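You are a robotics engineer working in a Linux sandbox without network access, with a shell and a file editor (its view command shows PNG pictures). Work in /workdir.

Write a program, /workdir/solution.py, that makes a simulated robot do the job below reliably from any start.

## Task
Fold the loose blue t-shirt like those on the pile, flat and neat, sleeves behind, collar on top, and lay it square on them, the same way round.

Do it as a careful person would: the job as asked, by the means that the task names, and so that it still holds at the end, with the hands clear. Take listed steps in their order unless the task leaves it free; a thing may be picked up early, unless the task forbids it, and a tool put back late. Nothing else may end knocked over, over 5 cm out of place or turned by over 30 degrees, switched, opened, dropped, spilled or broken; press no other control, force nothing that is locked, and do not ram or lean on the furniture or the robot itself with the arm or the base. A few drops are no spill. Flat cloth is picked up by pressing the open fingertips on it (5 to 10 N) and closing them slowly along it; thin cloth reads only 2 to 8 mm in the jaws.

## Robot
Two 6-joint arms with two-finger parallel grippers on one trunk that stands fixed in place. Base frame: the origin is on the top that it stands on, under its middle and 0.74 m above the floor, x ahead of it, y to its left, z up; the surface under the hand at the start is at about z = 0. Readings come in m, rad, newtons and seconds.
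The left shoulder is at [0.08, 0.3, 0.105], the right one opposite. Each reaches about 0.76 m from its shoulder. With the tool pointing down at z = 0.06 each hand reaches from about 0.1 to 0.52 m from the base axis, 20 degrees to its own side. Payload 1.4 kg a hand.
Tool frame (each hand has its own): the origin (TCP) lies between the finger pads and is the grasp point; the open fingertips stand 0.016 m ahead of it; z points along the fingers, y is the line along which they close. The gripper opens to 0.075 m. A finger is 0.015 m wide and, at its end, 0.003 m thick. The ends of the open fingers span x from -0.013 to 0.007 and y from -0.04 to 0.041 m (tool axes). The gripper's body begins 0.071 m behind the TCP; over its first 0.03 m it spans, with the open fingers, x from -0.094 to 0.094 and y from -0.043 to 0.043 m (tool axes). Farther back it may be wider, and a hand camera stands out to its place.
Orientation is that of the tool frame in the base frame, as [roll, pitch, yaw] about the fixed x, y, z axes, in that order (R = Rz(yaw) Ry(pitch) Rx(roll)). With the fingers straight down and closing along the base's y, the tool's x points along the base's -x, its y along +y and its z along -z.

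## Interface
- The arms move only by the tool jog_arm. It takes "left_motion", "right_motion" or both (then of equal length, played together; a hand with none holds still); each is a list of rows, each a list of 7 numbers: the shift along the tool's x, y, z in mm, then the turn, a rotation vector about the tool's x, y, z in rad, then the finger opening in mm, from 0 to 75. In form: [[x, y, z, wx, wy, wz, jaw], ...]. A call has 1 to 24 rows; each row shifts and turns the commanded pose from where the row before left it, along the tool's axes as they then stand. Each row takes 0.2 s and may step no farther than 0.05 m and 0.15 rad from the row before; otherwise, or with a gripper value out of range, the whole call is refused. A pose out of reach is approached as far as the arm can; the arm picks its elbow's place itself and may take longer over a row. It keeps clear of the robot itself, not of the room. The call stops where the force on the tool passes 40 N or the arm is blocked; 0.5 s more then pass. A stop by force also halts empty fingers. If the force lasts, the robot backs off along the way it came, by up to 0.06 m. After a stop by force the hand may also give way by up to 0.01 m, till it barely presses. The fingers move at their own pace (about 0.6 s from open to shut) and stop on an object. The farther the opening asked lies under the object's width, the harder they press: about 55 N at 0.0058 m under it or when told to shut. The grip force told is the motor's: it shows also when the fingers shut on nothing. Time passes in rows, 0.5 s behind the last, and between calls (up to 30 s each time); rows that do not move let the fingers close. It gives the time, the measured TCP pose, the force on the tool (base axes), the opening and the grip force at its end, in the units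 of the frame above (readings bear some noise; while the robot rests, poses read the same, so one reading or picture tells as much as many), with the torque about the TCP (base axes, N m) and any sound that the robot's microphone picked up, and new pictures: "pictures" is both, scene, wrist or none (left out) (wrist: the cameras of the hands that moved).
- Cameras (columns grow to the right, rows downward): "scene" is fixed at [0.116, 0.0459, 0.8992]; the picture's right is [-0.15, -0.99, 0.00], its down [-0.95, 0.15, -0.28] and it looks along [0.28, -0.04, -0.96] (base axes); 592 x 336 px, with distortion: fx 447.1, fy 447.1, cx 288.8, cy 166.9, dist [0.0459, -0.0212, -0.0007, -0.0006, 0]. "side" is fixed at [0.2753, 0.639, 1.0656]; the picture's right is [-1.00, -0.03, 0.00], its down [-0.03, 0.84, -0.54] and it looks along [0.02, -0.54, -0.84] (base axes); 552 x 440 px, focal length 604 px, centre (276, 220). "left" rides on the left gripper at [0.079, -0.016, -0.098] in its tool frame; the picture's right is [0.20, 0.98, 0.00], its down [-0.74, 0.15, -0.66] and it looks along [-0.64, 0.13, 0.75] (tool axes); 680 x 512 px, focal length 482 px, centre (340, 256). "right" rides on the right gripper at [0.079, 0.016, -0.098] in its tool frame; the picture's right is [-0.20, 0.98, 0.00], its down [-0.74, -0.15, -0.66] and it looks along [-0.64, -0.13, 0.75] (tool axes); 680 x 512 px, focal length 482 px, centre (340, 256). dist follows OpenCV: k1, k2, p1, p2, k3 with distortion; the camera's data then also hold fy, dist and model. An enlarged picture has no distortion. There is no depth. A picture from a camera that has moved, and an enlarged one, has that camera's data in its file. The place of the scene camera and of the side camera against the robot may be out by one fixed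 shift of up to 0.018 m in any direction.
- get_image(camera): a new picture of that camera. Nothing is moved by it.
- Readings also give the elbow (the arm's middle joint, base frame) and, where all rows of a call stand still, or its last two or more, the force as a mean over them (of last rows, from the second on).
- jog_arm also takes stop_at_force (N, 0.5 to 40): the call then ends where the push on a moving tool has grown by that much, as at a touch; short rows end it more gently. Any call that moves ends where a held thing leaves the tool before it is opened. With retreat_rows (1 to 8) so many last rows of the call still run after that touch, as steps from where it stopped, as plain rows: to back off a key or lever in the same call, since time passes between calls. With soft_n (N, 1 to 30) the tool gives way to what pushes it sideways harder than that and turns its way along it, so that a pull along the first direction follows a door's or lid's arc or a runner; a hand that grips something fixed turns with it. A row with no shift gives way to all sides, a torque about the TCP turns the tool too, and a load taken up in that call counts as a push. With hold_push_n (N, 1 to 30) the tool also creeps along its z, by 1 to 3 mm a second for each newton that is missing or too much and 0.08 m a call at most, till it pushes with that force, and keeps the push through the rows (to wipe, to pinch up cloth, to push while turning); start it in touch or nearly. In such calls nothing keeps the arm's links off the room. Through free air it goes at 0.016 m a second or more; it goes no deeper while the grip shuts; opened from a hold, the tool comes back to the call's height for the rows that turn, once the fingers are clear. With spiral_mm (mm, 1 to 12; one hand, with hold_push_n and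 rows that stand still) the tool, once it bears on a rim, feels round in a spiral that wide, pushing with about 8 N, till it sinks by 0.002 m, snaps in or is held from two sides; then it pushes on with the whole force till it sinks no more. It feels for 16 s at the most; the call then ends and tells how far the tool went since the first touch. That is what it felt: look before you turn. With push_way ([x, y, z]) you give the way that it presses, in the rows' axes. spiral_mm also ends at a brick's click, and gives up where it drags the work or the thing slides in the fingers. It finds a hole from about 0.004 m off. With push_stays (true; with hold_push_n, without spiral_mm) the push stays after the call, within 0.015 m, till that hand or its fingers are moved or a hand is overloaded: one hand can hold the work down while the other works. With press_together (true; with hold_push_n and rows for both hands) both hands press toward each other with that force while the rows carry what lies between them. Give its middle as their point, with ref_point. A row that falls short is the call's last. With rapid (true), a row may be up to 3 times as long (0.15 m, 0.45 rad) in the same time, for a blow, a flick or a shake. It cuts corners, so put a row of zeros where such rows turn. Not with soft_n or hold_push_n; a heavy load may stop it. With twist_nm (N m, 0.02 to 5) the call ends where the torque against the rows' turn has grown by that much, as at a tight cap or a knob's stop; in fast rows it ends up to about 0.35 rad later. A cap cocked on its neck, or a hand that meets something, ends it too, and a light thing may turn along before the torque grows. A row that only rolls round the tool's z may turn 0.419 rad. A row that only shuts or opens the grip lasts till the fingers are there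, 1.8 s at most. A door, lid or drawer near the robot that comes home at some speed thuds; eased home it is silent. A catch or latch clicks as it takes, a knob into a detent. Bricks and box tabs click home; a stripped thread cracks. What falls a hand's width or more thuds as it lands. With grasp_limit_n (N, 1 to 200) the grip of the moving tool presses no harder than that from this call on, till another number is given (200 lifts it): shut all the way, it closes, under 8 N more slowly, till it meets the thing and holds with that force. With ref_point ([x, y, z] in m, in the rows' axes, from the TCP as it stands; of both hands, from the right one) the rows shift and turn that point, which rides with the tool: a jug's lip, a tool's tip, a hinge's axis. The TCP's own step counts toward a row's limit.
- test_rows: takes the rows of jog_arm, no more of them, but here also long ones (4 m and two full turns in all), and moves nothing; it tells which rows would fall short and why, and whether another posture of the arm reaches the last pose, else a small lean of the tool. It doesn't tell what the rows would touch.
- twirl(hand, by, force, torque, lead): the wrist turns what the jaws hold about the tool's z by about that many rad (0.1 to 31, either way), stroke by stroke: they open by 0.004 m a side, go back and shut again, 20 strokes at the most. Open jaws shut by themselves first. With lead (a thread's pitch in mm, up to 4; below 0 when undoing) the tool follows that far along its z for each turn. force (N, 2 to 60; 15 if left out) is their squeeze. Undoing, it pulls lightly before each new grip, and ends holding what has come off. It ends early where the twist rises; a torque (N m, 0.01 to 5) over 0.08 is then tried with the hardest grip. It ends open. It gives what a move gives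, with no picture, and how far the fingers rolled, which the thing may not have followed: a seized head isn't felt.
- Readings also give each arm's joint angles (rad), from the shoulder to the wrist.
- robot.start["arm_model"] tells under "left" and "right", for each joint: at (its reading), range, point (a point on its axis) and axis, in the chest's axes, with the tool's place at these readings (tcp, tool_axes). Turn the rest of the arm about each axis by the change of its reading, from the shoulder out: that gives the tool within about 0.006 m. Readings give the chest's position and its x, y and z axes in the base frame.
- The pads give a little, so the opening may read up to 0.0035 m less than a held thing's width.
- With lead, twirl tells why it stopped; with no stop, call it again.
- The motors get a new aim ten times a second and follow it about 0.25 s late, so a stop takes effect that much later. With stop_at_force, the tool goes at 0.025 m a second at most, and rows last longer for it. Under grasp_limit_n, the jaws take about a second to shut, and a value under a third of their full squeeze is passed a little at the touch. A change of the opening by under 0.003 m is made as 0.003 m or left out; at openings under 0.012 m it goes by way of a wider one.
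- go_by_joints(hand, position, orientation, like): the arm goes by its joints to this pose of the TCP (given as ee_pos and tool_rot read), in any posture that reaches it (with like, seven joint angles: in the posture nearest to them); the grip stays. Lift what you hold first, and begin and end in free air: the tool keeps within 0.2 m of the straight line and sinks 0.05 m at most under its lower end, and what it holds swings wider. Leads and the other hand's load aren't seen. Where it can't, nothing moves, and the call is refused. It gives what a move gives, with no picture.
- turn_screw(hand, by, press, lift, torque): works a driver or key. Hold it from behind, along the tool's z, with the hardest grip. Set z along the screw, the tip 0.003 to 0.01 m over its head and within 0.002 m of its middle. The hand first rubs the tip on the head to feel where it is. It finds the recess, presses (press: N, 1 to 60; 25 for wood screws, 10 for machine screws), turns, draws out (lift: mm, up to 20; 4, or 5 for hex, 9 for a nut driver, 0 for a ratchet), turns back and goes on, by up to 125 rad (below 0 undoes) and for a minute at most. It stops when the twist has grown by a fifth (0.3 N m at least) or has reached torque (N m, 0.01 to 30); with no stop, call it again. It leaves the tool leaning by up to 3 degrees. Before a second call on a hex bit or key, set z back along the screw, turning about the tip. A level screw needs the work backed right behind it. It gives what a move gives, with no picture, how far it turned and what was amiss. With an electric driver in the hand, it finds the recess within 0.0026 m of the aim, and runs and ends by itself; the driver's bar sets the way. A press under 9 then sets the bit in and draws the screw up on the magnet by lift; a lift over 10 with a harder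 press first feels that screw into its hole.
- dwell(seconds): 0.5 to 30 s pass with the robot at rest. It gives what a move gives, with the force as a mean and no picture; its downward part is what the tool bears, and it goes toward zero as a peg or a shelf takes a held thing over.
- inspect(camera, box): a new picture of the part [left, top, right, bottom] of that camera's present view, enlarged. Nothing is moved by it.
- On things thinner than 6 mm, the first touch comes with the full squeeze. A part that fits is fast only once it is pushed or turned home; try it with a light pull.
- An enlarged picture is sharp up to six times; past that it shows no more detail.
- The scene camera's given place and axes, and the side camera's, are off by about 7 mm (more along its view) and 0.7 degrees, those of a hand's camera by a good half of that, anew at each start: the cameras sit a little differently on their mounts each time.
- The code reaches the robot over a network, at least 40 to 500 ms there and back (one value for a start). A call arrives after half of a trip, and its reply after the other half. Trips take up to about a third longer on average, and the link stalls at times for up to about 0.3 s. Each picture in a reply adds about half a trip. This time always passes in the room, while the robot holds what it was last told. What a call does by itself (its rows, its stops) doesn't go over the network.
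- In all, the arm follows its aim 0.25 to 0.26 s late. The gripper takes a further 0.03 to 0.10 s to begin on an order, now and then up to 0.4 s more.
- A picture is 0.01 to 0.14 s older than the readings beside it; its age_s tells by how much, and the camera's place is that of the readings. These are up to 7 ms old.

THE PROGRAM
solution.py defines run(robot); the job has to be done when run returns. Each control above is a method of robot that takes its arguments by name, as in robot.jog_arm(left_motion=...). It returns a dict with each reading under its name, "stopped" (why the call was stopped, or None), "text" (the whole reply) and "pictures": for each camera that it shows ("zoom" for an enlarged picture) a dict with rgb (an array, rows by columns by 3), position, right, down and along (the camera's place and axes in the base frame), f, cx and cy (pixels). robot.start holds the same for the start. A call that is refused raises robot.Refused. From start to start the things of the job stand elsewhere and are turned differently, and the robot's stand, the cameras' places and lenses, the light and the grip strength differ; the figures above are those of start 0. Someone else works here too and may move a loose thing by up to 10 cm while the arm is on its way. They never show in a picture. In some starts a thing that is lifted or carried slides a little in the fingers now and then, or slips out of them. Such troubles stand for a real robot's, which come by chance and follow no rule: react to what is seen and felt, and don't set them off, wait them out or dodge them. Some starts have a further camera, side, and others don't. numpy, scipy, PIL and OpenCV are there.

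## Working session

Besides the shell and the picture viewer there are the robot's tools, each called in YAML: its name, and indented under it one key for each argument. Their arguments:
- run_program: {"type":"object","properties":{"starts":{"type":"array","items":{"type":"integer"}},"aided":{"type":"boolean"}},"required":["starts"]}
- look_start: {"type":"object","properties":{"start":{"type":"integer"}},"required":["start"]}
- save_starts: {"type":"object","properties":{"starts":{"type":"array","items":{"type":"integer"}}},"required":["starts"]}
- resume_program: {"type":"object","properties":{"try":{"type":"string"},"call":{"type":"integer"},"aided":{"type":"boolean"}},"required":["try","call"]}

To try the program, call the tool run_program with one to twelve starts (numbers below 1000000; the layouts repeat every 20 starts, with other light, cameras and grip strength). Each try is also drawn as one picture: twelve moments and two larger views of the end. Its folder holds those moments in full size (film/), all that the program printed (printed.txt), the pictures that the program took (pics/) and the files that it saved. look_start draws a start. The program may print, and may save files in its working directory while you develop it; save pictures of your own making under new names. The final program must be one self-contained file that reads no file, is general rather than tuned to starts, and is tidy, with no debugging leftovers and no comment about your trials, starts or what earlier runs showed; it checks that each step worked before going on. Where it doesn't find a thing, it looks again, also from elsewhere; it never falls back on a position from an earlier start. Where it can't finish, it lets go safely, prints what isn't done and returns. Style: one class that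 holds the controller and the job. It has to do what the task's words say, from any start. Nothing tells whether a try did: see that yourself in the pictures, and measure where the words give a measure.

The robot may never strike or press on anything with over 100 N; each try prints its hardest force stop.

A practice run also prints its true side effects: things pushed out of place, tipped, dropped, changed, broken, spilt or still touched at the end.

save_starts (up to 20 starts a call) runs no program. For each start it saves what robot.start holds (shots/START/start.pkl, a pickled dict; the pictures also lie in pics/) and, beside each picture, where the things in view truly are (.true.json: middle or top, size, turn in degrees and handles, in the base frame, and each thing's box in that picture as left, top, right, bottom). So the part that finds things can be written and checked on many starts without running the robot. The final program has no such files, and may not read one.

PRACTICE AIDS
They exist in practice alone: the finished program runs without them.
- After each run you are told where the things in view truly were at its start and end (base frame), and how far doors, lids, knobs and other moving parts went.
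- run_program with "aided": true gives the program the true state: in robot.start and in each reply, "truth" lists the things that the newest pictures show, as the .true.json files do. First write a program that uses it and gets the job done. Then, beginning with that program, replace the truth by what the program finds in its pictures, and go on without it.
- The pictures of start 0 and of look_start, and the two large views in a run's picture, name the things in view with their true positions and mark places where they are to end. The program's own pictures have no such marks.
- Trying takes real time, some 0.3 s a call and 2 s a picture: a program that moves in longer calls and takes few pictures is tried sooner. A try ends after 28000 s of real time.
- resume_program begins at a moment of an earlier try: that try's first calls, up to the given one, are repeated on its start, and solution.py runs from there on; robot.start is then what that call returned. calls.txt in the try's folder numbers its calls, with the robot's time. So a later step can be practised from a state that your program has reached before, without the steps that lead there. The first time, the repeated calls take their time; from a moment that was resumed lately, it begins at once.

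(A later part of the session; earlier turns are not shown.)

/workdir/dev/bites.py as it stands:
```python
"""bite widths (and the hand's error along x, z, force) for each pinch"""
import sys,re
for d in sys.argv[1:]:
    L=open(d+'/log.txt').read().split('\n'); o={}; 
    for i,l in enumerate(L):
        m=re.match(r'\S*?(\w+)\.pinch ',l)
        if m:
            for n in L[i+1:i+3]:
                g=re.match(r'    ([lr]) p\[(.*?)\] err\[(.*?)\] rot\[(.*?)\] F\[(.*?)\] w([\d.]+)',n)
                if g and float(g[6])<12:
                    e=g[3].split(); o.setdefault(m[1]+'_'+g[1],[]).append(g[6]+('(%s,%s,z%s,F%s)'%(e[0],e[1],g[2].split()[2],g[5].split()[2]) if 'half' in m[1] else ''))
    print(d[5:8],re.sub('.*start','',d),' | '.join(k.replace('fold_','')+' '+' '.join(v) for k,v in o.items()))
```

```bash
cd /workdir && cat runs/026_start144/log.txt | cut -c1-200 | tail -120; ls runs/026_start144
```

```text
work [ 0.08  -0.002 -0.097]
slide_shirt.hover.go rt8 t8.2 
    l p[343  75  70] err[-2 -3  2] rot[ 0 -1 -1] F[-6  3 -1] w39.9
    r p[ 299 -212   68] err[-1  1  0] rot[-1  0  0] F[0 0 2] w39.9
shirt [ 0.118 -0.126  0.27 ] 0.77
put_right.slide_shirt.press rt17 t11.7 
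    l p[343  75  18] err[-2 -3  0] rot[ 0 -1  0] F[ 1 -2  7] w39.9
    r p[ 299 -212   18] err[-1  1  0] rot[-1  0  0] F[1 1 9] w39.9
put_right.slide_shirt rt40 t14.0 
    l p[371 110  19] err[2 2 1] rot[ 1 -1  0] F[-6  2  2] w39.9
    r p[ 229 -152   20] err[3 1 2] rot[ 0 -1  1] F[ 4 -1  9] w39.8
put_right.slide_shirt.rise rt51 t15.5 
    l p[375 109  85] err[ 6  1 -3] rot[ 0 -1  0] F[ 0  0 -2] w39.9
    r p[ 232 -151   88] err[6 3 0] rot[ 1 -1  0] F[ 0  0 -2] w39.9
find_shirt.park.go rt53 t18.8 
    l p[216 472 151] err[-4  2  1] rot[1 1 0] F[2 2 4] w75.0
    r p[ 299 -304  132] err[-1 -4  2] rot[-1  0  0] F[-5  0 -3] w75.0
shirt [ 0.082 -0.012 -0.055] 0.82
work [ 0.08  -0.002 -0.097]
calibrate.go rt59 t23.5 
    l p[210  99 125] err[ 2 -2  0] rot[ 0 -1  0] F[-3  3 -4] w75.0
calibrate.go rt62 t26.8 
    l p[471 149 128] err[-1  2  3] rot[-1  0  2] F[-7  3 -4] w75.0
calibrate.go rt66 t29.1 
    l p[423 171 121] err[ 1  1 -4] rot[ 0  1 -1] F[ 6 -4  1] w75.0
calibrate.park.go rt71 t34.4 
    l p[219 471 149] err[-1  1 -1] rot[0 0 0] F[2 2 4] w75.0
calibrate.go rt74 t36.8 
    r p[ 195 -139  124] err[ 0  0 -1] rot[0 0 0] F[2 4 3] w75.0
calibrate.go rt77 t40.1 
    r p[ 451 -212  128] err[0 0 3] rot[ 0  0 -2] F[-7 -1 -2] w75.0
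calibrate.go rt79 t42.5 
    r p[ 400 -228  120] err[ 0  1 -5] rot[0 1 1] F[6 2 2] w75.0
calibrate.park.go rt81 t46.3 
    r p[ 297 -302  127] err[-3 -2 -3] rot[0 1 1] F[4 1 2] w75.0
shirt [ 0.082 -0.011 -0.056] 0.81
cal [0.656 0.848 0.964 1.    0.832 0.813 0.985]
find_shirt.park.go rt93 t52.4 
    l p[222 472 149] err[ 2  2 -1] rot[ 1 -1  0] F[-4 -2 -3] w75.0
    r p[ 298 -299  129] err[-2  1 -1] rot[ 0  1 -1] F[ 4 -1  2] w75.0
shirt [ 0.085 -0.006 -0.037] 0.87
work [ 0.08   0.005 -0.069]
pinch.hover.go rt97 t55.8 
    l p[409 228  65] err[ 1 -2  1] rot[ 0  0 -1] F[-7  0 -2] w46.1
shirt [ 0.085 -0.006 -0.036] 0.87
lay_flap.pinch.press rt101 t59.2 
    l p[407 226  18] err[-1 -4 -2] rot[0 0 0] F[1 0 5] w46.1
fold_side.lay_flap.pinch rt105 t60.8 
    l p[418 217  18] err[ 7 -7  0] rot[-1 -2  0] F[-8  2 -1] w33.8
fold_side.lay_flap.pinch rt121 t63.5 
    l p[422 212  18] err[ 9 -3  3] rot[-1 -2  0] F[-6  2  2] w1.9
fold_side.lay_flap.carry rt161 t67.7 
    l p[433 -53  43] err[0 3 9] rot[ -9 -10   2] F[-9  7 -1] w1.9
fold_side.lay_flap.let_go rt180 t70.8 
    l p[432 -80 103] err[ 2 -1 -1] rot[-8 -7  2] F[ 5 -3  1] w29.9
find_shirt.park.go rt185 t75.6 
    l p[216 472 150] err[-4  2  0] rot[1 1 1] F[2 2 2] w74.6
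shirt [ 0.08  -0.016 -0.009] 0.84
outside left 0 0.09559503903795159
shirt [ 0.081 -0.016 -0.009] 0.85
work [ 0.08 -0.02 -0.18]
slide_shirt.hover.go rt190 t79.8 
    l p[322  39  71] err[-7  3  3] rot[ 1  1 -1] F[-7  5 -3] w39.6
    r p[ 274 -148   66] err[-1  5 -2] rot[1 0 0] F[0 0 3] w39.9
shirt [ 0.105 -0.018 -0.02 ] 0.57
put_right.slide_shirt.rise rt192 t81.8 
    l p[328  35 137] err[-1 -1 -1] rot[-6 -6  1] F[-1  0 -2] w39.6
    r p[ 277 -147  137] err[ 2  6 -1] rot[ 1  0 -1] F[ 0 -1 -1] w39.9
find_shirt.park.go rt195 t85.4 
    l p[219 472 149] err[-1  2 -1] rot[1 0 1] F[2 3 4] w74.6
    r p[ 302 -302  128] err[ 2 -2 -2] rot[0 0 0] F[5 1 2] w75.0
shirt [ 0.08  -0.016 -0.009] 0.85
work [ 0.08 -0.02 -0.18]
slide_shirt.hover.go rt198 t89.2 
    l p[325  36  69] err[-3  1  1] rot[ 0  0 -1] F[-6  6 -2] w39.6
    r p[ 275 -149   66] err[-1  4 -2] rot[1 0 0] F[0 0 2] w39.9
shirt [ 0.105 -0.018 -0.023] 0.57
put_right.slide_shirt.rise rt201 t91.1 
    l p[328  35 139] err[-1 -1  1] rot[-6 -6  1] F[-2  0 -2] w39.6
    r p[ 278 -147  137] err[ 2  6 -1] rot[1 0 0] F[ 1  0 -2] w39.9
find_shirt.park.go rt205 t94.7 
    l p[219 471 151] err[-1  1  1] rot[1 0 1] F[2 3 3] w74.6
    r p[ 302 -301  129] err[ 2 -1 -1] rot[0 0 0] F[3 0 1] w75.0
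shirt [ 0.081 -0.016 -0.009] 0.85
work [ 0.08 -0.02 -0.18]
slide_shirt.hover.go rt211 t98.5 
    l p[327  33  70] err[-1 -2  2] rot[ 0 -1 -1] F[-6  5 -2] w39.6
    r p[ 271 -152   67] err[-4  1 -1] rot[1 0 0] F[-1 -1  2] w39.9
shirt [ 0.105 -0.018 -0.022] 0.57
put_right.slide_shirt.rise rt213 t100.6 
    l p[328  34 137] err[ 0 -1 -1] rot[-6 -6  1] F[-2  2 -2] w39.6
    r p[ 278 -148  138] err[3 5 0] rot[ 1  0 -1] F[ 1 -1 -2] w39.9
find_shirt.park.go rt216 t104.1 
    l p[220 473 151] err[0 3 1] rot[0 0 1] F[3 3 3] w74.6
    r p[ 301 -301  128] err[ 1 -1 -2] rot[0 0 0] F[4 0 2] w75.0
shirt [ 0.08  -0.016 -0.009] 0.85
work [ 0.08 -0.02 -0.18]
slide_shirt.hover.go rt221 t107.9 
    l p[326  30  71] err[-3 -5  3] rot[ 0 -1 -1] F[-7  5 -3] w39.6
    r p[ 273 -148   66] err[-2  6 -2] rot[1 0 0] F[0 0 2] w39.9
shirt [ 0.105 -0.018 -0.021] 0.56
put_right.slide_shirt.rise rt223 t109.9 
    l p[328  33 137] err[ 0 -2 -1] rot[-6 -6  1] F[-2  0 -3] w39.6
    r p[ 278 -145  137] err[ 3  8 -1] rot[1 0 0] F[ 0  0 -2] w39.9
find_shirt.park.go rt226 t113.5 
    l p[219 469 149] err[-1 -1 -1] rot[0 0 1] F[3 3 3] w74.6
    r p[ 300 -300  129] err[ 0  0 -1] rot[0 0 0] F[3 1 2] w75.0
shirt [ 0.08  -0.016 -0.009] 0.85
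work [ 0.08 -0.02 -0.18]
slide_shirt.hover.go rt229 t117.3 
    l p[327  33  69] err[-2 -2  1] rot[ 0  0 -1] F[-6  4 -3] w39.6
    r p[ 273 -148   68] err[-2  6  0] rot[1 0 0] F[ 1 -1  2] w39.9
shirt [ 0.105 -0.018 -0.022] 0.57
put_right.slide_shirt.rise rt231 t119.3 
    l p[328  32 140] err[ 0 -3  2] rot[-6 -6  1] F[-2  1 -2] w39.6
    r p[ 277 -147  138] err[2 6 0] rot[1 0 0] F[ 1  0 -3] w39.9
Not done: the shirt cannot be laid out before the robot
withdraw.go rt235 t123.3 
    l p[364 197 220] err[ 5 -3  3] rot[-1 -1  1] F[ 4 -2  4] w74.6
    r p[ 362 -201  221] err[ 3 -1  4] rot[-1 -1  0] F[-5 -2 -5] w75.0
00_find_shirt_scene.json
00_find_shirt_scene.png
01_still_lies_at_scene.json
01_still_lies_at_scene.png
02_find_shirt_scene.json
02_find_shirt_scene.png
03_calibrate_scene.json
03_calibrate_scene.png
04_calibrate_left.json
04_calibrate_left.png
05_calibrate_left.json
05_calibrate_left.png
06_calibrate_left.json
06_calibrate_left.png
07_calibrate_right.json
07_calibrate_right.png
08_calibrate_right.json
08_calibrate_right.png
09_calibrate_right.json
09_calibrate_right.png
10_still_lies_at_scene.json
10_still_lies_at_scene.png
11_find_shirt_scene.json
11_find_shirt_scene.png
12_still_lies_at_scene.json
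12_still_lies_at_scene.png
13_find_shirt_scene.json
13_find_shirt_scene.png
14_find_shirt_scene.json
14_find_shirt_scene.png
15_still_lies_at_scene.json
15_still_lies_at_scene.png
16_find_shirt_scene.json
16_find_shirt_scene.png
17_still_lies_at_scene.json
17_still_lies_at_scene.png
18_find_shirt_scene.json
18_find_shirt_scene.png
19_still_lies_at_scene.json
19_still_lies_at_scene.png
20_find_shirt_scene.json
20_find_shirt_scene.png
21_still_lies_at_scene.json
21_still_lies_at_scene.png
22_find_shirt_scene.json
22_find_shirt_scene.png
23_still_lies_at_scene.json
23_still_lies_at_scene.png
calls.txt
film
film.png
log.txt
pics
printed.txt
solution.py
```

```bash
cd /workdir && python3 -c "
import cv2,numpy as np
d='runs/026_start144/'
ims=[cv2.imread(d+f+'.png') for f in ('00_find_shirt_scene','11_find_shirt_scene','14_find_shirt_scene','15_still_lies_at_scene')]
cv2.imwrite('dev/o.png',np.vstack([np.hstack(ims[:2]),np.hstack(ims[2:])]))
"; I=0,1,2 python3 dev/last.py dev/o2.png 6 runs/026_start14[02357] runs/026_start148; python3 dev/bites.py runs/026_*
```

```text
026 140 lay_flap_l 2.9 | lay_flap_r 2.2 | take_shoulders_l 2.9 | take_shoulders_r 0.7 2.2 | drag_l 5.0 | tug_l 6.1
026 142 lay_flap_l 2.9 | lay_flap_r 2.6 | take_shoulders_l 2.6 6.0 | take_shoulders_r 1.3 0.0 3.6 | drag_l 7.5 | tug_l 4.9 4.9
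026 143 lay_flap_l 2.2 | lay_flap_r 2.7 | take_shoulders_l 3.2 | take_shoulders_r 2.7 | drag_l 7.8 | tug_l 8.4 8.4
026 144 lay_flap_l 1.9
026 145 lay_flap_l 2.5 | lay_flap_r 2.7 | take_shoulders_l 2.9 | take_shoulders_r 0.0 1.6 | drag_l 8.3 | tug_l 9.0 5.8
026 147 lay_flap_l 2.1 | lay_flap_r 2.1 | take_shoulders_l 3.0 | take_shoulders_r 0.0 2.3 | drag_l 8.2 | tug_l 8.4
026 148 lay_flap_l 2.8 | lay_flap_r 2.4 | take_shoulders_l 5.2 | take_shoulders_r 2.6 | drag_l 7.0 | tug_l 4.8 6.8
026 149 lay_flap_l 2.3 | lay_flap_r 2.0 | take_shoulders_l 2.3 | take_shoulders_r 3.0 | drag_l 6.4 | tug_l 4.5
026 153 lay_flap_l 2.1 | lay_flap_r 2.1 | take_shoulders_l 3.0 | take_shoulders_r 2.5 | drag_l 6.7 | tug_l 6.7
026 154 lay_flap_l 2.1 | lay_flap_r 2.7 | take_shoulders_l 4.0 | take_shoulders_r 4.2 | drag_l 6.9 | tug_l 5.9
026 155 lay_flap_l 2.1 | lay_flap_r 2.1 | take_shoulders_l 3.3 | take_shoulders_r 1.8 | drag_l 8.7 | tug_l 7.8
026 156 lay_flap_l 2.3 | lay_flap_r 2.3 | take_shoulders_l 2.7 | take_shoulders_r 2.5 | drag_l 8.2 | tug_l 8.4
```

View /workdir/dev/o.png

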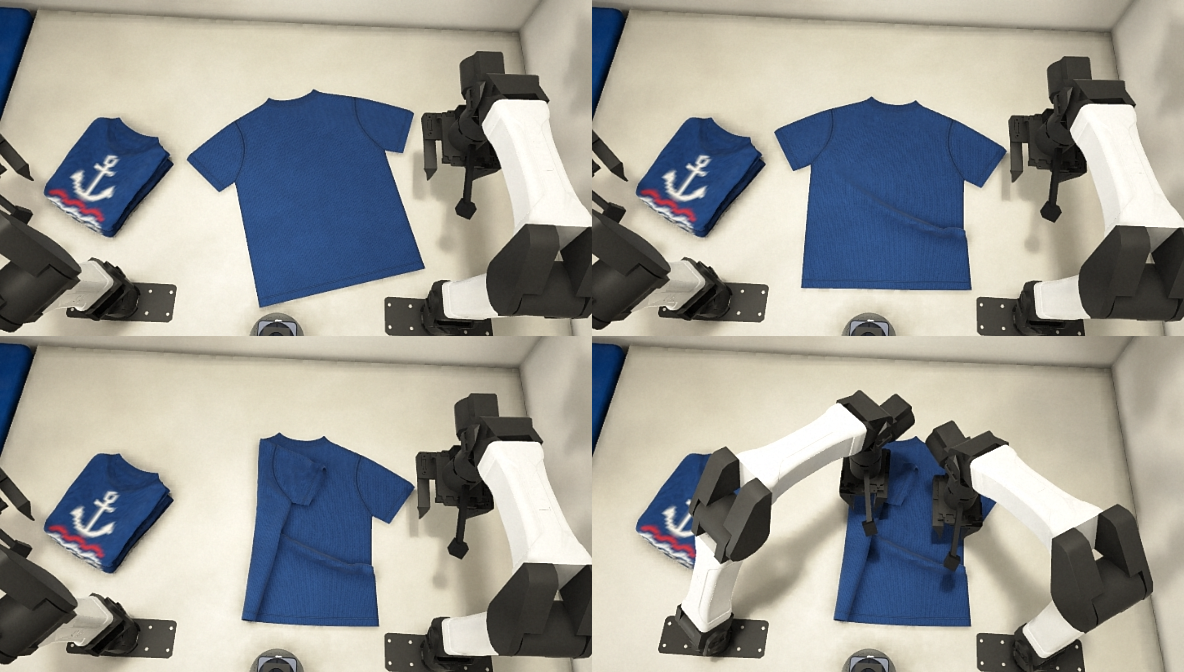

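View /workdir/dev/o2.png

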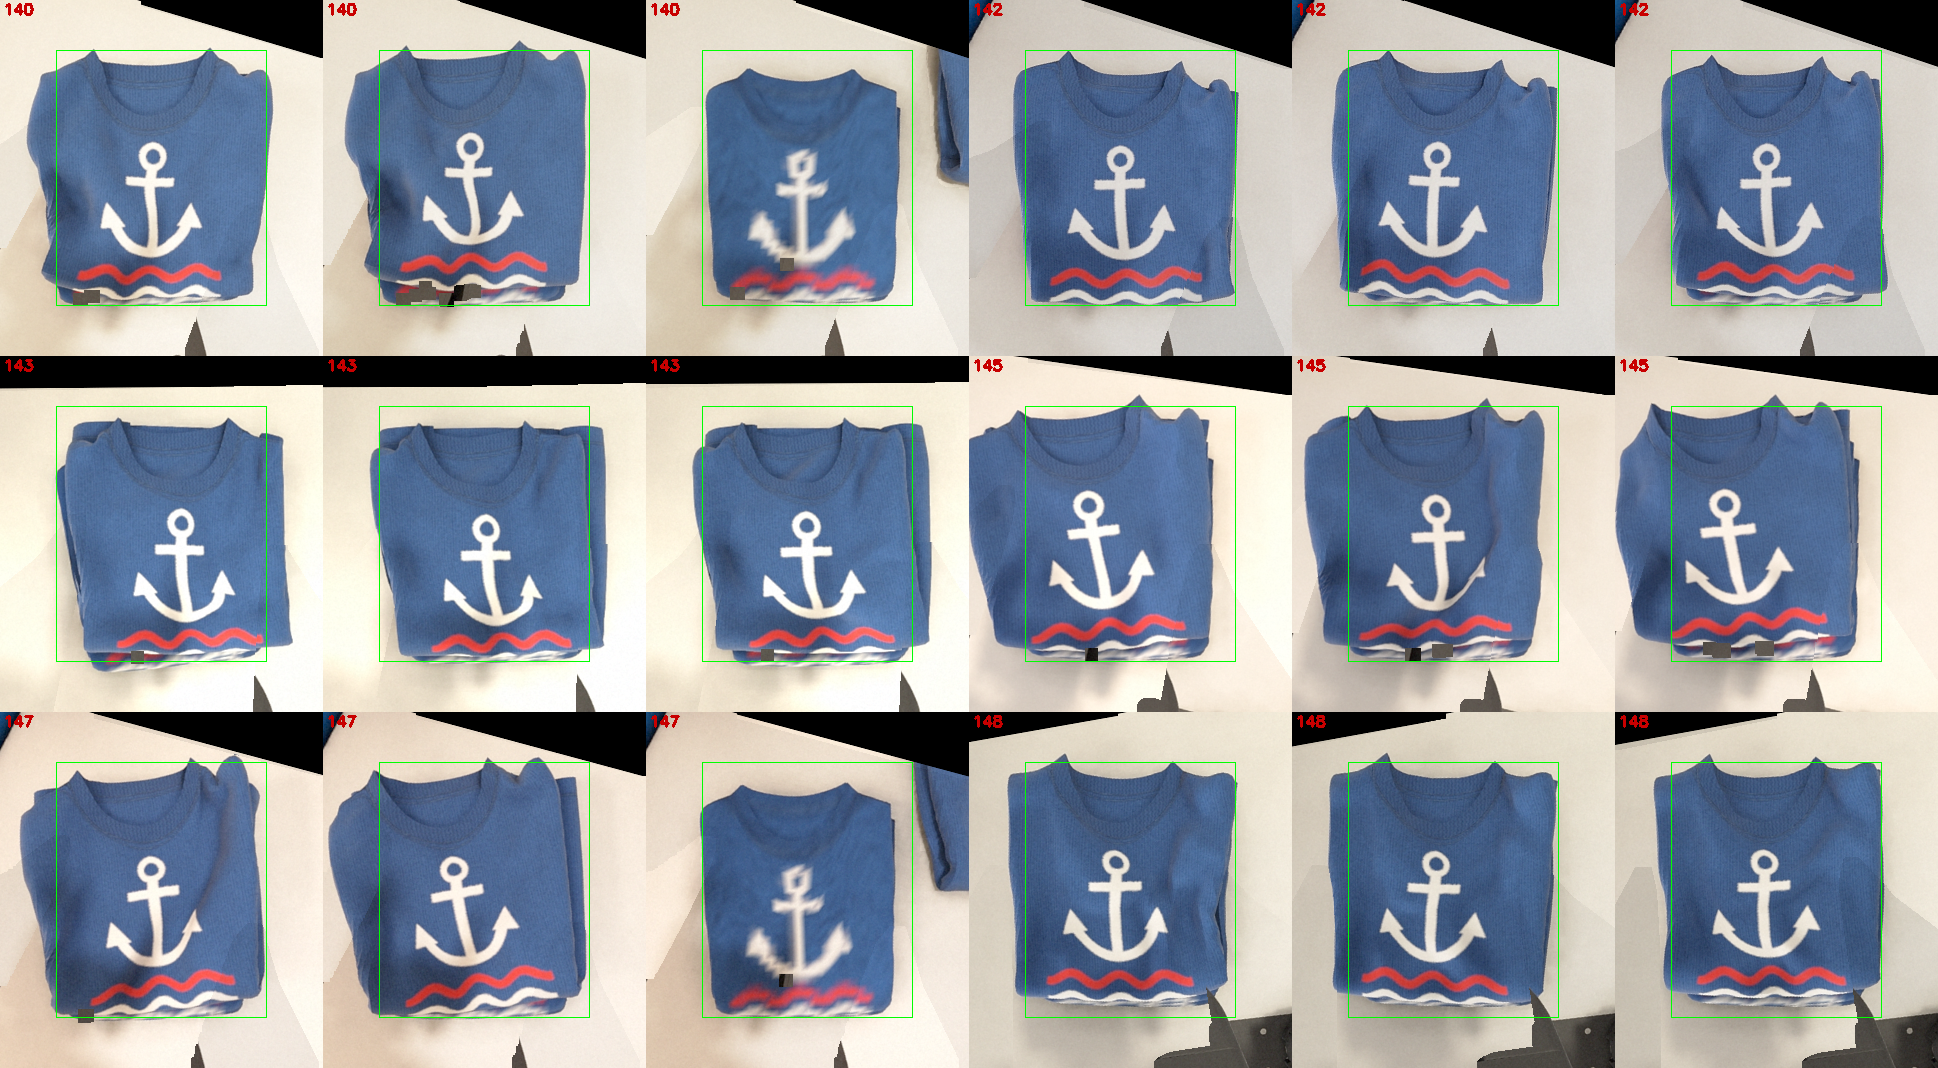

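```bash
cd /workdir && for d in runs/026_*; do echo $d; grep "^onpile\|^tug \|^held" $d/log.txt | grep -v " rt" | cut -c1-150; done
```

```text
runs/026_start140
held [-0.02   0.068] 0.051736112591810546
onpile [0.013 0.011] 0.09 0.78 [-0.11  -0.096] [0.127 0.123]
tug [-0.11 -0.06] [-1.  0.] [-0.011  0.   ] -0.04276730673871772
onpile [0.005 0.008] 0.06 0.77 [-0.11  -0.106] [0.121 0.118]
runs/026_start142
held [-0.015  0.057] -0.06637890037321403
onpile [0.006 0.004] 0.1 0.74 [-0.105 -0.105] [0.117 0.104]
tug [-0.07   0.096] [0. 1.] [0.005 0.007] -0.05446614038936973
onpile [0.006 0.011] -0.02 0.82 [-0.106 -0.095] [0.122 0.11 ]
tug [-0.07  -0.096] [ 0. -1.] [ 0.004 -0.009] 0.06159096659502701
onpile [0.005 0.005] 0.07 0.8 [-0.106 -0.099] [0.122 0.106]
runs/026_start143
held [-0.024  0.068] 0.02001946156298029
onpile [0.011 0.012] 0.07 0.81 [-0.105 -0.105] [0.116 0.113]
tug [-0.106 -0.06 ] [-1.  0.] [-0.008 -0.002] -0.02419660527752716
onpile [0.005 0.01 ] 0.09 0.79 [-0.103 -0.104] [0.114 0.113]
tug [ 0.06  -0.104] [ 0. -1.] [-0.003 -0.007] -0.04437176281192431
onpile [ 0.01  -0.004] 0.04 0.82 [-0.111 -0.11 ] [0.118 0.104]
runs/026_start144
runs/026_start145
held [-0.015  0.064] -0.023874785761244244
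onpile [0.011 0.029] 0.13 0.75 [-0.107 -0.091] [0.13  0.131]
tug [ 0.  -0.1] [ 0. -1.] [-0.014 -0.022] -0.09199809054176569
onpile [0.007 0.001] 0.01 0.72 [-0.108 -0.099] [0.126 0.121]
tug [0.035 0.1  ] [0. 1.] [-0.003  0.006] 0.03269529110384636
onpile [0.008 0.018] 0.09 0.79 [-0.108 -0.091] [0.13  0.137]
runs/026_start147
held [-0.021  0.067] -0.009571775969903662
onpile [0.007 0.02 ] 0.15 0.77 [-0.106 -0.099] [0.128 0.134]
tug [ 0.035 -0.102] [ 0. -1.] [-0.01  -0.017] -0.10861858893845214
onpile [0.008 0.006] 0.07 0.89 [-0.108 -0.101] [0.129 0.121]
runs/026_start148
held [-0.021  0.058] 0.0012013903543000026
onpile [0.007 0.005] 0.07 0.8 [-0.106 -0.102] [0.12  0.108]
tug [-0.07   0.098] [0. 1.] [0.002 0.004] -0.026575642291859464
onpile [0.005 0.01 ] -0.02 0.84 [-0.106 -0.099] [0.12 0.11]
tug [-0.035 -0.098] [ 0. -1.] [ 0.006 -0.007] 0.056932701805697386
onpile [0.005 0.006] 0.04 0.82 [-0.106 -0.101] [0.12  0.109]
runs/026_start149
held [-0.02   0.067] 0.012932310822654003
onpile [0.003 0.007] 0.09 0.75 [-0.108 -0.099] [0.123 0.114]
tug [0.093 0.075] [1. 0.] [ 0.006 -0.004] -0.04578073207979976
onpile [0.01  0.011] 0.03 0.74 [-0.108 -0.099] [0.121 0.116]
runs/026_start153
held [-0.019  0.056] -0.0005276073134794501
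onpile [0.011 0.004] 0.03 0.76 [-0.106 -0.101] [0.122 0.1  ]
tug [-0.108  0.06 ] [-1.  0.] [-0.006  0.001] 0.015579317141947
onpile [0.005 0.008] 0.03 0.78 [-0.106 -0.097] [0.116 0.105]
runs/026_start154
held [-0.014  0.054] 0.014950135136797105
onpile [ 0.008 -0.004] -0.05 0.83 [-0.106 -0.121] [0.124 0.096]
tug [0.035 0.1  ] [0. 1.] [-0.009  0.013] 0.09066716883744731
onpile [0.008 0.006] 0.01 0.75 [-0.106 -0.11 ] [0.126 0.104]
runs/026_start155
held [-0.015  0.057] -0.04900252576247377
onpile [0.012 0.02 ] 0.12 0.81 [-0.108 -0.09 ] [0.134 0.13 ]
tug [ 0.    -0.099] [ 0. -1.] [-0.012 -0.013] -0.0792471028671642
onpile [0.009 0.004] 0.07 0.86 [-0.11  -0.096] [0.127 0.116]
runs/026_start156
held [-0.023  0.056] -0.04985437671613724
onpile [-0.001  0.012] 0.09 0.75 [-0.114 -0.095] [0.112 0.114]
tug [ 0.06  -0.096] [ 0. -1.] [ 0.002 -0.01 ] -0.0376340891570199
onpile [ 0.006 -0.   ] 0.04 0.8 [-0.108 -0.099] [0.119 0.103]
```

```bash
cd /workdir && I=0,1 python3 dev/last.py dev/o2.png 6 runs/026_start149 runs/026_start15*; for d in runs/026_start{140,145,147,149,156,148}; do echo $d; grep -A2 "take_shoulders.pinch" $d/log.txt | cut -c1-110 | grep -v "^--" | head -9; done; cat dev/tops.py
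```

```text
runs/026_start140
take_shoulders.pinch.press rt301 t114.9 
    l p[508  42  22] err[-3 -4  1] rot[ 0  0 -1] F[ 2 -1  6] w61.9
    r p[ 489 -139   23] err[-1  1  1] rot[0 0 1] F[-1 -1  6] w62.3
fold_half.take_shoulders.pinch rt313 t116.5 
    l p[505  39  22] err[ 0 -5  2] rot[-1  0 -1] F[11 -2  6] w50.4
    r p[ 489 -137   24] err[4 1 4] rot[ 0 -1  0] F[ 8 -1  5] w50.8
fold_half.take_shoulders.pinch rt359 t119.2 
    l p[483  40  19] err[ 1 -3  3] rot[-1  0  1] F[ 9 -2  6] w2.9
    r p[ 466 -123   22] err[6 2 6] rot[ 1 -1 -1] F[7 0 7] w0.7
runs/026_start145
take_shoulders.pinch.press rt402 t125.0 
    l p[522  22  20] err[ 1 -6 -2] rot[-2 -4  0] F[-12   5  -2] w61.9
    r p[ 494 -152   27] err[0 2 5] rot[ 0 -1  1] F[0 1 7] w61.4
fold_half.take_shoulders.pinch rt413 t126.4 
    l p[508  25  17] err[-7 -1 -3] rot[-1 -1  0] F[ 5 -1  4] w50.2
    r p[ 493 -151   26] err[4 0 6] rot[ 0 -1  0] F[ 8 -1  7] w50.6
fold_half.take_shoulders.pinch rt438 t129.1 
    l p[491  19  16] err[-5 -2  1] rot[0 1 0] F[ 9 -4  6] w2.9
    r p[ 472 -138   23] err[8 0 8] rot[ 1 -2  0] F[7 0 7] w0.0
runs/026_start147
take_shoulders.pinch.press rt333 t123.4 
    l p[519  31  24] err[ 1 -7  3] rot[-1 -2 -1] F[ 2 -1  3] w61.9
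    r p[ 499 -127   23] err[0 2 2] rot[ 0 -1  1] F[ 1 -1  6] w61.7
fold_half.take_shoulders.pinch rt343 t124.9 
    l p[509  30  24] err[-4 -5  4] rot[-1  0 -1] F[ 9 -3  5] w50.0
    r p[ 498 -126   23] err[4 0 3] rot[ 1 -1  0] F[ 9 -1  6] w49.8
fold_half.take_shoulders.pinch rt369 t127.6 
    l p[489  29  22] err[-3 -3  6] rot[-1  1  0] F[ 7 -2  7] w3.0
    r p[ 475 -114   20] err[6 1 4] rot[ 1 -1 -1] F[6 0 6] w0.0
runs/026_start149
take_shoulders.pinch.press rt306 t108.3 
    l p[507  41  21] err[-3 -4 -1] rot[ 0  0 -1] F[10 -3  7] w61.8
    r p[ 492 -135   25] err[0 2 3] rot[0 0 1] F[0 0 6] w61.9
fold_half.take_shoulders.pinch rt312 t109.8 
    l p[506  38  20] err[ 0 -3 -1] rot[0 0 0] F[12 -1  5] w50.0
    r p[ 491 -132   24] err[4 0 3] rot[ 1 -1  0] F[ 9 -2  5] w50.2
fold_half.take_shoulders.pinch rt332 t112.4 
    l p[487  29  18] err[2 0 2] rot[-1  0  0] F[10 -2  5] w2.3
    r p[ 473 -116   21] err[ 7 -2  5] rot[ 0 -1 -1] F[8 0 6] w3.0
runs/026_start156
take_shoulders.pinch.press rt289 t124.8 
    l p[506  83  22] err[-7 -6  0] rot[ 0  1 -1] F[ 2 -1  4] w61.9
    r p[507 -91  27] err[-2  4  4] rot[ 0 -1  1] F[2 1 5] w61.7
fold_half.take_shoulders.pinch rt298 t126.4 
    l p[503  80  22] err[-4 -5  1] rot[-1  1  0] F[10  0  5] w50.0
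    r p[504 -89  26] err[0 2 5] rot[1 0 0] F[10  0  7] w50.4
fold_half.take_shoulders.pinch rt330 t129.1 
    l p[492  73  18] err[ 0 -1  3] rot[0 0 1] F[ 8 -1  7] w2.7
    r p[492 -75  23] err[6 1 7] rot[ 1 -1  0] F[7 1 7] w2.5
runs/026_start148
take_shoulders.pinch.press rt320 t110.3 
    l p[514  31  24] err[ 2 -5  2] rot[-3 -6  1] F[-5  2  0] w62.0
    r p[ 491 -138   24] err[-1  0  3] rot[ 0 -1  1] F[2 0 6] w62.0
fold_half.take_shoulders.pinch rt331 t111.7 
    l p[504  33  21] err[-2 -3  1] rot[-2 -4  1] F[-2  2  3] w50.2
    r p[ 489 -138   23] err[ 3 -1  3] rot[ 1 -1  0] F[10 -2  5] w50.2
fold_half.take_shoulders.pinch rt357 t114.3 
    l p[485  34  21] err[ 3 -3  6] rot[-2 -1  0] F[11 -2  8] w5.2
    r p[ 463 -126   22] err[4 2 6] rot[ 2 -1  0] F[8 0 6] w2.6
"""usage: tops.py out.png cols name[,name] folders...  rectified views with a grid"""
import sys,glob,re,os; sys.path.insert(0,'/workdir/dev')
from base import *
X0,X1,Y0,Y1=[float(v) for v in os.environ.get('BOX','0.06,0.64,-0.22,0.22').split(',')]; RES=float(os.environ.get('RES',0.0014))
out,cols,names=sys.argv[1],int(sys.argv[2]),sys.argv[3].split(','); ims=[]
for d in sys.argv[4:]:
    for n in names:
        f=sorted(glob.glob(d+'/[0-9][0-9]_%s.png'%n))
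        if not f: im=np.zeros((len(np.arange(X1,X0,-RES)),len(np.arange(Y1,Y0,-RES)),3),np.uint8)
        else:
            c=loadcam(f[-1]); im=topview(c,X0,X1,Y0,Y1,float(os.environ.get('Z',0.005)),RES)[...,::-1].copy()
            im=(255*(im/255.)**0.7).astype(np.uint8)
            for y in np.arange(-0.3,0.71,0.1):
                for x in np.arange(0,0.71,0.1): cv2.circle(im,(int((Y1-y)/RES),int((X1-x)/RES)),2,(0,0,255),-1)
        cv2.putText(im,re.sub('.*start','',d)+' '+n,(3,14),0,0.5,(0,0,200),2); ims.append(im)
while len(ims)%cols: ims.append(ims[0]*0)
cv2.imwrite(out,np.vstack([np.hstack(ims[i:i+cols]) for i in range(0,len(ims),cols)]))
```

View /workdir/dev/o2.png

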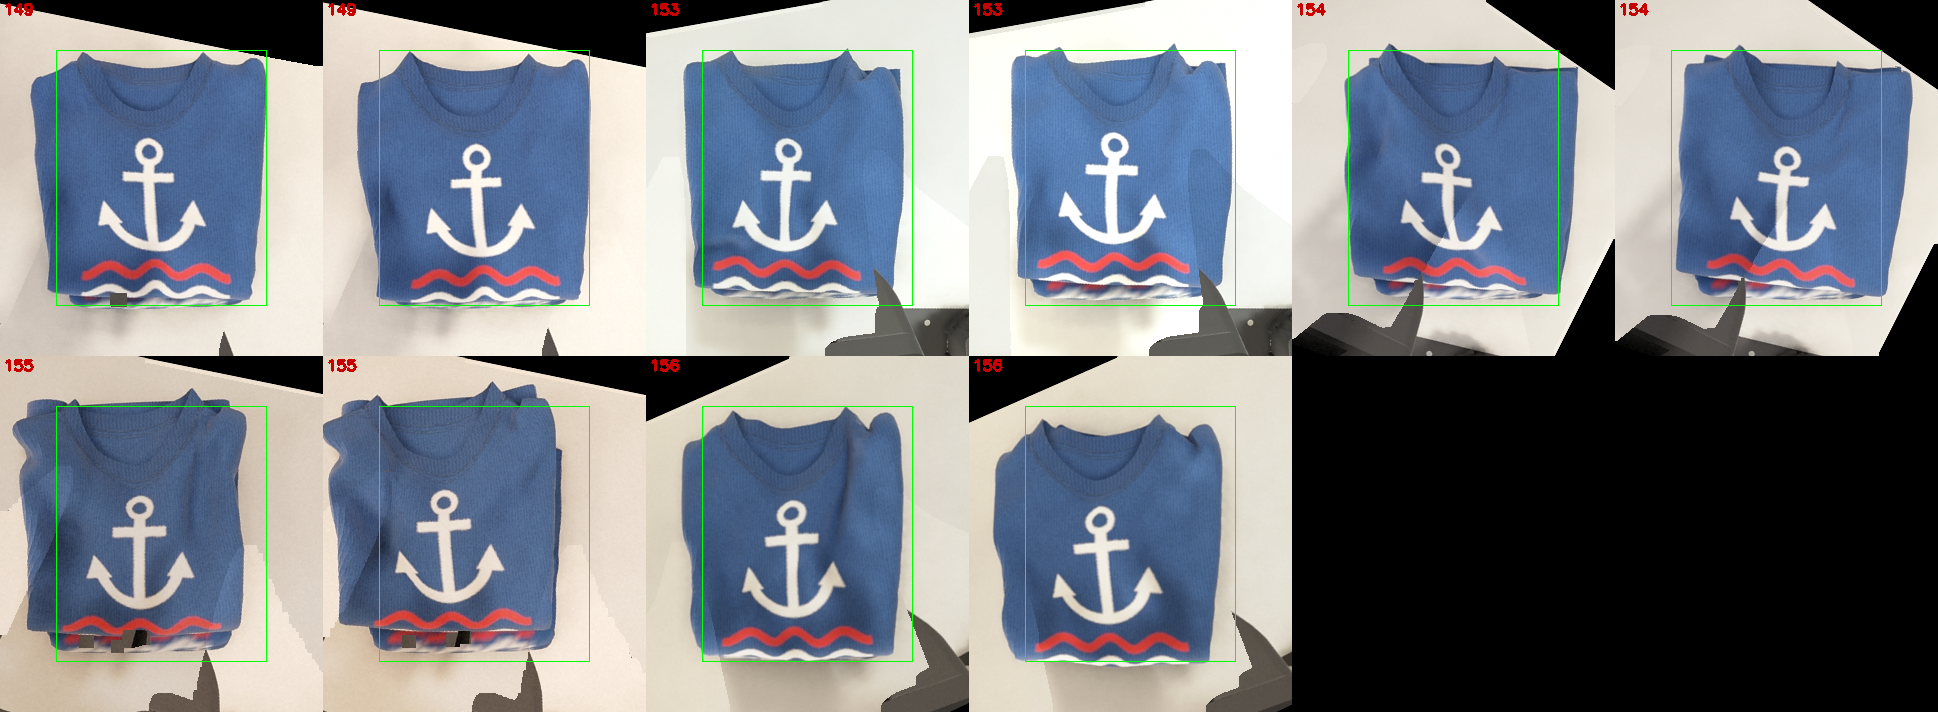

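```bash
cd /workdir && grep "^laid\|^half\|^staged\|^sides" runs/026_start153/log.txt | cut -c1-700; grep "^piles" runs/026_start153/log.txt | tail -1; cat start0/pics/000_scene.true.json 2>/dev/null | head -c 1800; ls start0/pics shots | head -30
```

```text
sides {'name': 'blue t-shirt', 'centre': [0.316, -0.021, 0.007], 'corners': [[0.51, 0.05, 0.003], [0.102, 0.091, 0.012], [0.078, -0.078, 0.007], [0.495, -0.132, 0.006]], 'top_z': 0.029, 'own_corners': [[0.088, -0.067, 0.006], [0.11, 0.078, 0.006], [0.441, -0.047, 0.022], [0.446, 0.009, 0.021]], 'lies_open': 0.52, 'neck': [0.509, -0.042, 0.002]}
half {'name': 'blue t-shirt', 'centre': [0.286, -0.018, 0.015], 'corners': [[0.388, 0.063, 0.008], [0.195, 0.074, 0.013], [0.18, -0.095, 0.008], [0.372, -0.113, 0.015]], 'top_z': 0.042, 'own_corners': [[0.191, -0.08, 0.005], [0.204, 0.059, 0.005], [0.258, -0.039, 0.005], [0.292, -0.073, 0.013]], 'lies_open': 0.26, 'neck': [0.179, -0.009, 0.008]}
staged {'name': 'blue t-shirt', 'centre': [0.333, 0.258, 0.013], 'corners': [[0.439, 0.178, 0.008], [0.425, 0.354, 0.006], [0.234, 0.338, 0.004], [0.245, 0.163, 0.005]], 'top_z': 0.043, 'own_corners': [[0.416, 0.334, 0.005], [0.427, 0.198, 0.006], [0.357, 0.28, 0.005], [0.32, 0.314, 0.012]], 'lies_open': 0.26, 'neck': [0.439, 0.261, 0.007]}
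laid {'name': 'blue t-shirt', 'centre': [0.226, 0.483, 0.055], 'corners': [[0.328, 0.39, 0.048], [0.322, 0.577, 0.056], [0.136, 0.57, 0.065], [0.128, 0.396, 0.05]], 'top_z': 0.083, 'own_corners': [[0.313, 0.543, 0.048], [0.317, 0.412, 0.046], [0.25, 0.501, 0.047], [0.219, 0.539, 0.051]], 'lies_open': 0.27, 'neck': [0.33, 0.49, 0.047]}
laid {'name': 'blue t-shirt', 'centre': [0.221, 0.487, 0.055], 'corners': [[0.323, 0.392, 0.049], [0.316, 0.582, 0.056], [0.126, 0.573, 0.054], [0.122, 0.401, 0.049]], 'top_z': 0.083, 'own_corners': [[0.31, 0.546, 0.048], [0.312, 0.415, 0.047], [0.247, 0.506, 0.047], [0.214, 0.542, 0.051]], 'lies_open': 0.25, 'neck': [0.326, 0.493, 0.049]}
piles [([0.223, 0.487, 0.031], -89.0), ([0.223, 0.474, 0.01], -92.0)]
shots:
0
1
10
11
12
13
14
15
16
17
18
19
2
3
4
5
6
7
8
9

start0/pics:
000_left.json
000_left.png
000_right.json
000_right.png
000_scene.json
000_scene.png
000_side.json
```

```bash
cd /workdir && BOX=0.03,0.60,-0.17,0.22 RES=0.0013 python3 dev/tops.py dev/o.png 6 sides runs/026_start14[0235789] runs/026_start15*; ls runs/026_start153 | tr '\n' ' ' | sed 's/[0-9]*_[a-z_]*\.json//g'
```

```text
 00_find_shirt_scene.png  01_still_lies_at_scene.png  02_find_shirt_scene.png  03_calibrate_scene.png  04_calibrate_left.png  05_calibrate_left.png  06_calibrate_left.png  07_calibrate_right.png  08_calibrate_right.png  09_calibrate_right.png  10_still_lies_at_scene.png  11_find_shirt_scene.png  12_still_lies_at_scene.png  13_find_shirt_scene.png  14_find_shirt_scene.png  15_still_lies_at_scene.png  16_find_shirt_scene.png  17_still_lies_at_scene.png  18_find_shirt_scene.png  19_sides.png  20_find_shirt_scene.png  21_still_lies_at_scene.png  22_find_hem_scene.png  23_look_down_left.png  24_look_down_left.png  25_half.png  26_look_down_left.png  27_look_down_left.png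  28_look_down_left.png  29_look_down_left.png  30_look_down_left.png  31_look_down_left.png  32_look_down_left.png  33_look_down_left.png  34_staged.png  35_look_down_left.png  36_look_down_left.png  37_dragging.png  38_dragging.png  39_dragging.png  40_dragging.png  41_look_down_left.png  42_look_down_left.png  43_look_down_left.png  44_look_down_left.png calls.txt film film.png log.txt pics printed.txt solution.py 
```

View /workdir/dev/o.png

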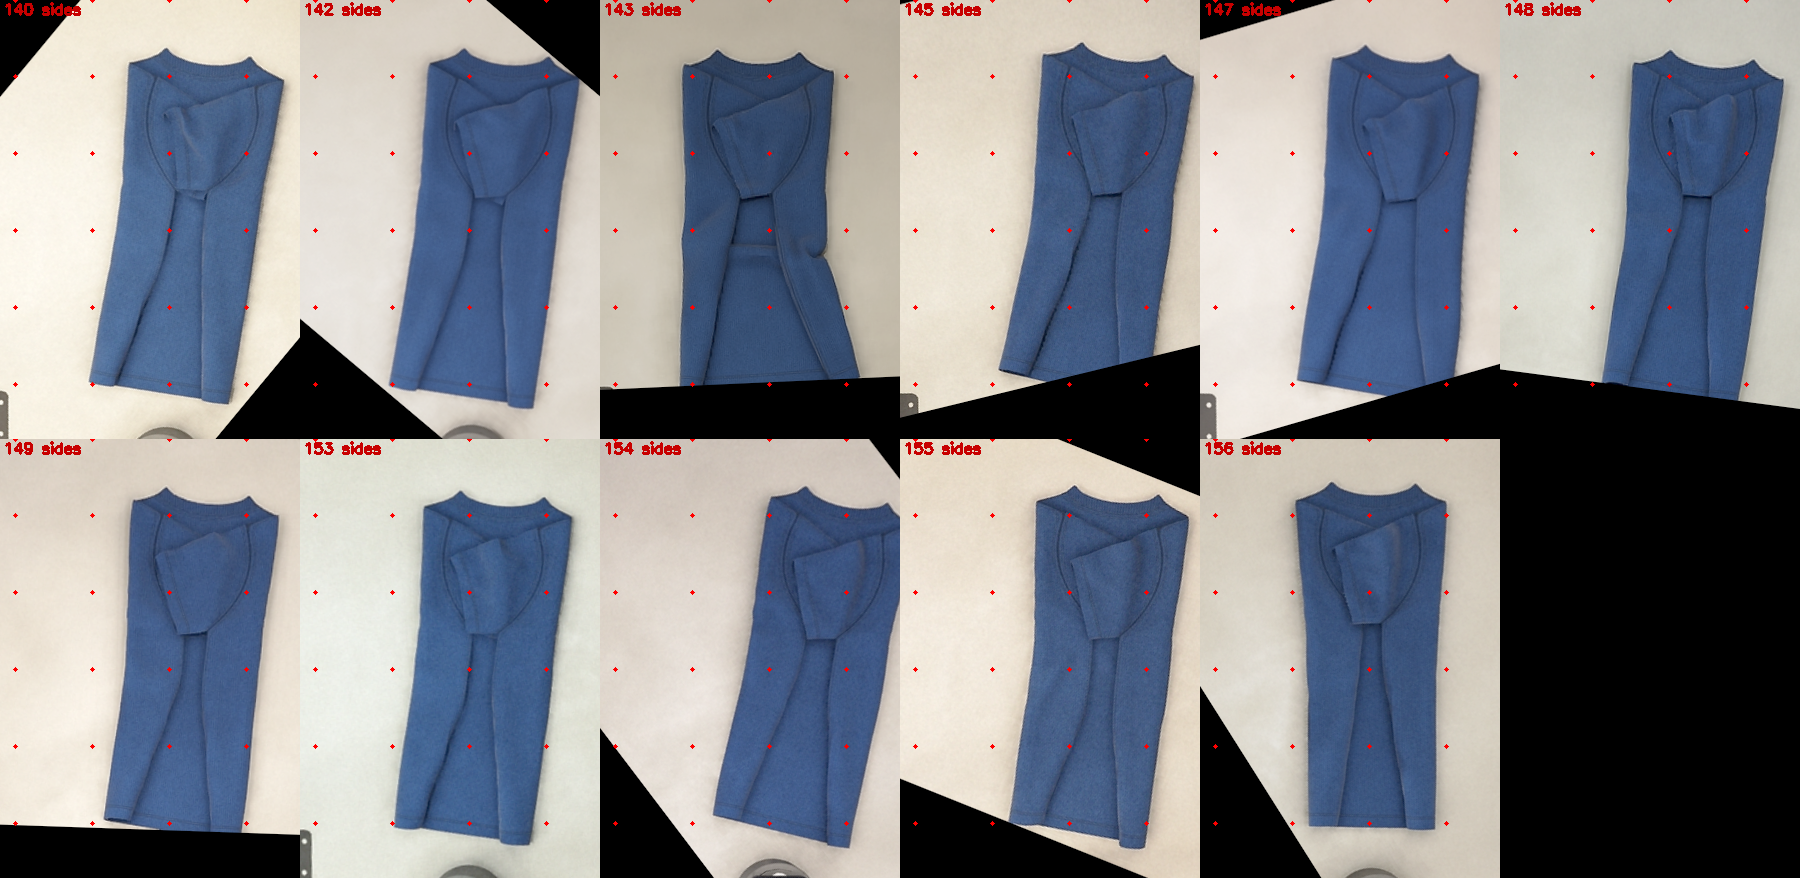

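```bash
cd /workdir && BOX=0.02,0.60,-0.30,0.32 RES=0.0022 python3 dev/tops.py dev/o.png 6 calibrate_scene runs/026_* runs/025_*; for d in runs/026_* runs/025_*; do echo ${d: -3} $(sed '/^cal \[/q' $d/log.txt | grep -B1 "^work" | grep "^shirt" | cut -c6- | tr -d '\n') $(grep -m1 ^work $d/log.txt); done
```

```text
140 [0.138 0.05 0.04 ] 0.94 [ 0.081 0.022 -0. ] 0.89 work [0.08 0.02 0. ]
142 [ 0.101 0.077 -0.296] 0.91 [0.085 0.018 0.014] 0.94 work [0.08 0.02 0. ]
143 [ 0.076 -0.046 0.268] 0.95 [0.086 0.014 0.012] 0.9 work [0.08 0.02 0. ]
144 [ 0.111 -0.123 0.258] 0.91 [ 0.082 -0.012 -0.055] 0.82 work [ 0.08 -0.002 -0.097]
145 [0.199 0.034 0.153] 0.92 [0.085 0.015 0.025] 0.84 work [0.08 0.02 0. ]
147 [ 0.161 -0.04 0.29 ] 0.93 [0.077 0.018 0.013] 0.91 work [0.08 0.02 0. ]
148 [ 0.188 -0.036 0.136] 0.94 [0.085 0.023 0.004] 0.92 work [0.08 0.02 0. ]
149 [ 0.123 -0.053 -0.088] 0.9 [ 0.079 0.022 -0.006] 0.9 work [0.08 0.02 0. ]
153 [0.193 0.021 0.045] 0.91 [0.081 0.017 0.02 ] 0.87 work [0.08 0.02 0. ]
154 [ 0.165 -0.082 0.024] 0.9 [ 0.079 0.013 -0.079] 0.87 work [ 0.08 0.008 -0.055]
155 [ 0.145 0.058 -0.193] 0.89 [0.078 0.02 0.01 ] 0.92 work [0.08 0.02 0. ]
156 [ 0.139 0.071 -0.316] 0.93 [ 0.083 0.03 -0.035] 0.89 work [0.08 0.02 0. ]
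121 [ 0.134 -0.078 0.15 ] 0.94 [0.081 0.015 0.018] 0.92 work [0.08 0.02 0. ]
122 [ 0.105 0.084 -0.301] 0.92 [0.085 0.015 0.023] 0.93 work [0.08 0.02 0. ]
124 [ 0.101 -0.13 0.272] 0.81 [ 0.086 -0.004 -0.058] 0.85 work [ 0.08 0.002 -0.083]
126 [ 0.114 -0.007 -0.182] 0.91 [0.078 0.015 0.005] 0.91 work [ 0.08 0.017 -0.014]
130 [0.255 0.039 0.144] 0.93 [0.078 0.018 0.001] 0.87 work [0.08 0.02 0. ]
131 [0.147 0.029 0.069] 0.89 [0.084 0.017 0.006] 0.87 work [0.08 0.02 0. ]
132 [ 0.104 0.058 -0.116] 0.93 [ 0.083 0.029 -0.012] 0.94 work [0.08 0.02 0. ]
134 [ 0.122 -0.085 0.016] 0.91 [ 0.078 0.018 -0.049] 0.88 work [ 0.08 0.014 -0.028]
135 [ 0.159 0.052 -0.196] 0.9 [0.077 0.018 0.018] 0.91 work [0.08 0.02 0. ]
136 [ 0.127 0.046 -0.315] 0.89 [ 0.068 0.03 -0.024] 0.88 work [0.08 0.02 0. ]
138 [0.076 0.004 0.034] 0.94 work [0.08 0.02 0. ]
139 [ 0.131 -0.119 0.239] 0.9 [ 0.079 0.019 -0.012] 0.84 work [0.08 0.02 0. ]
```

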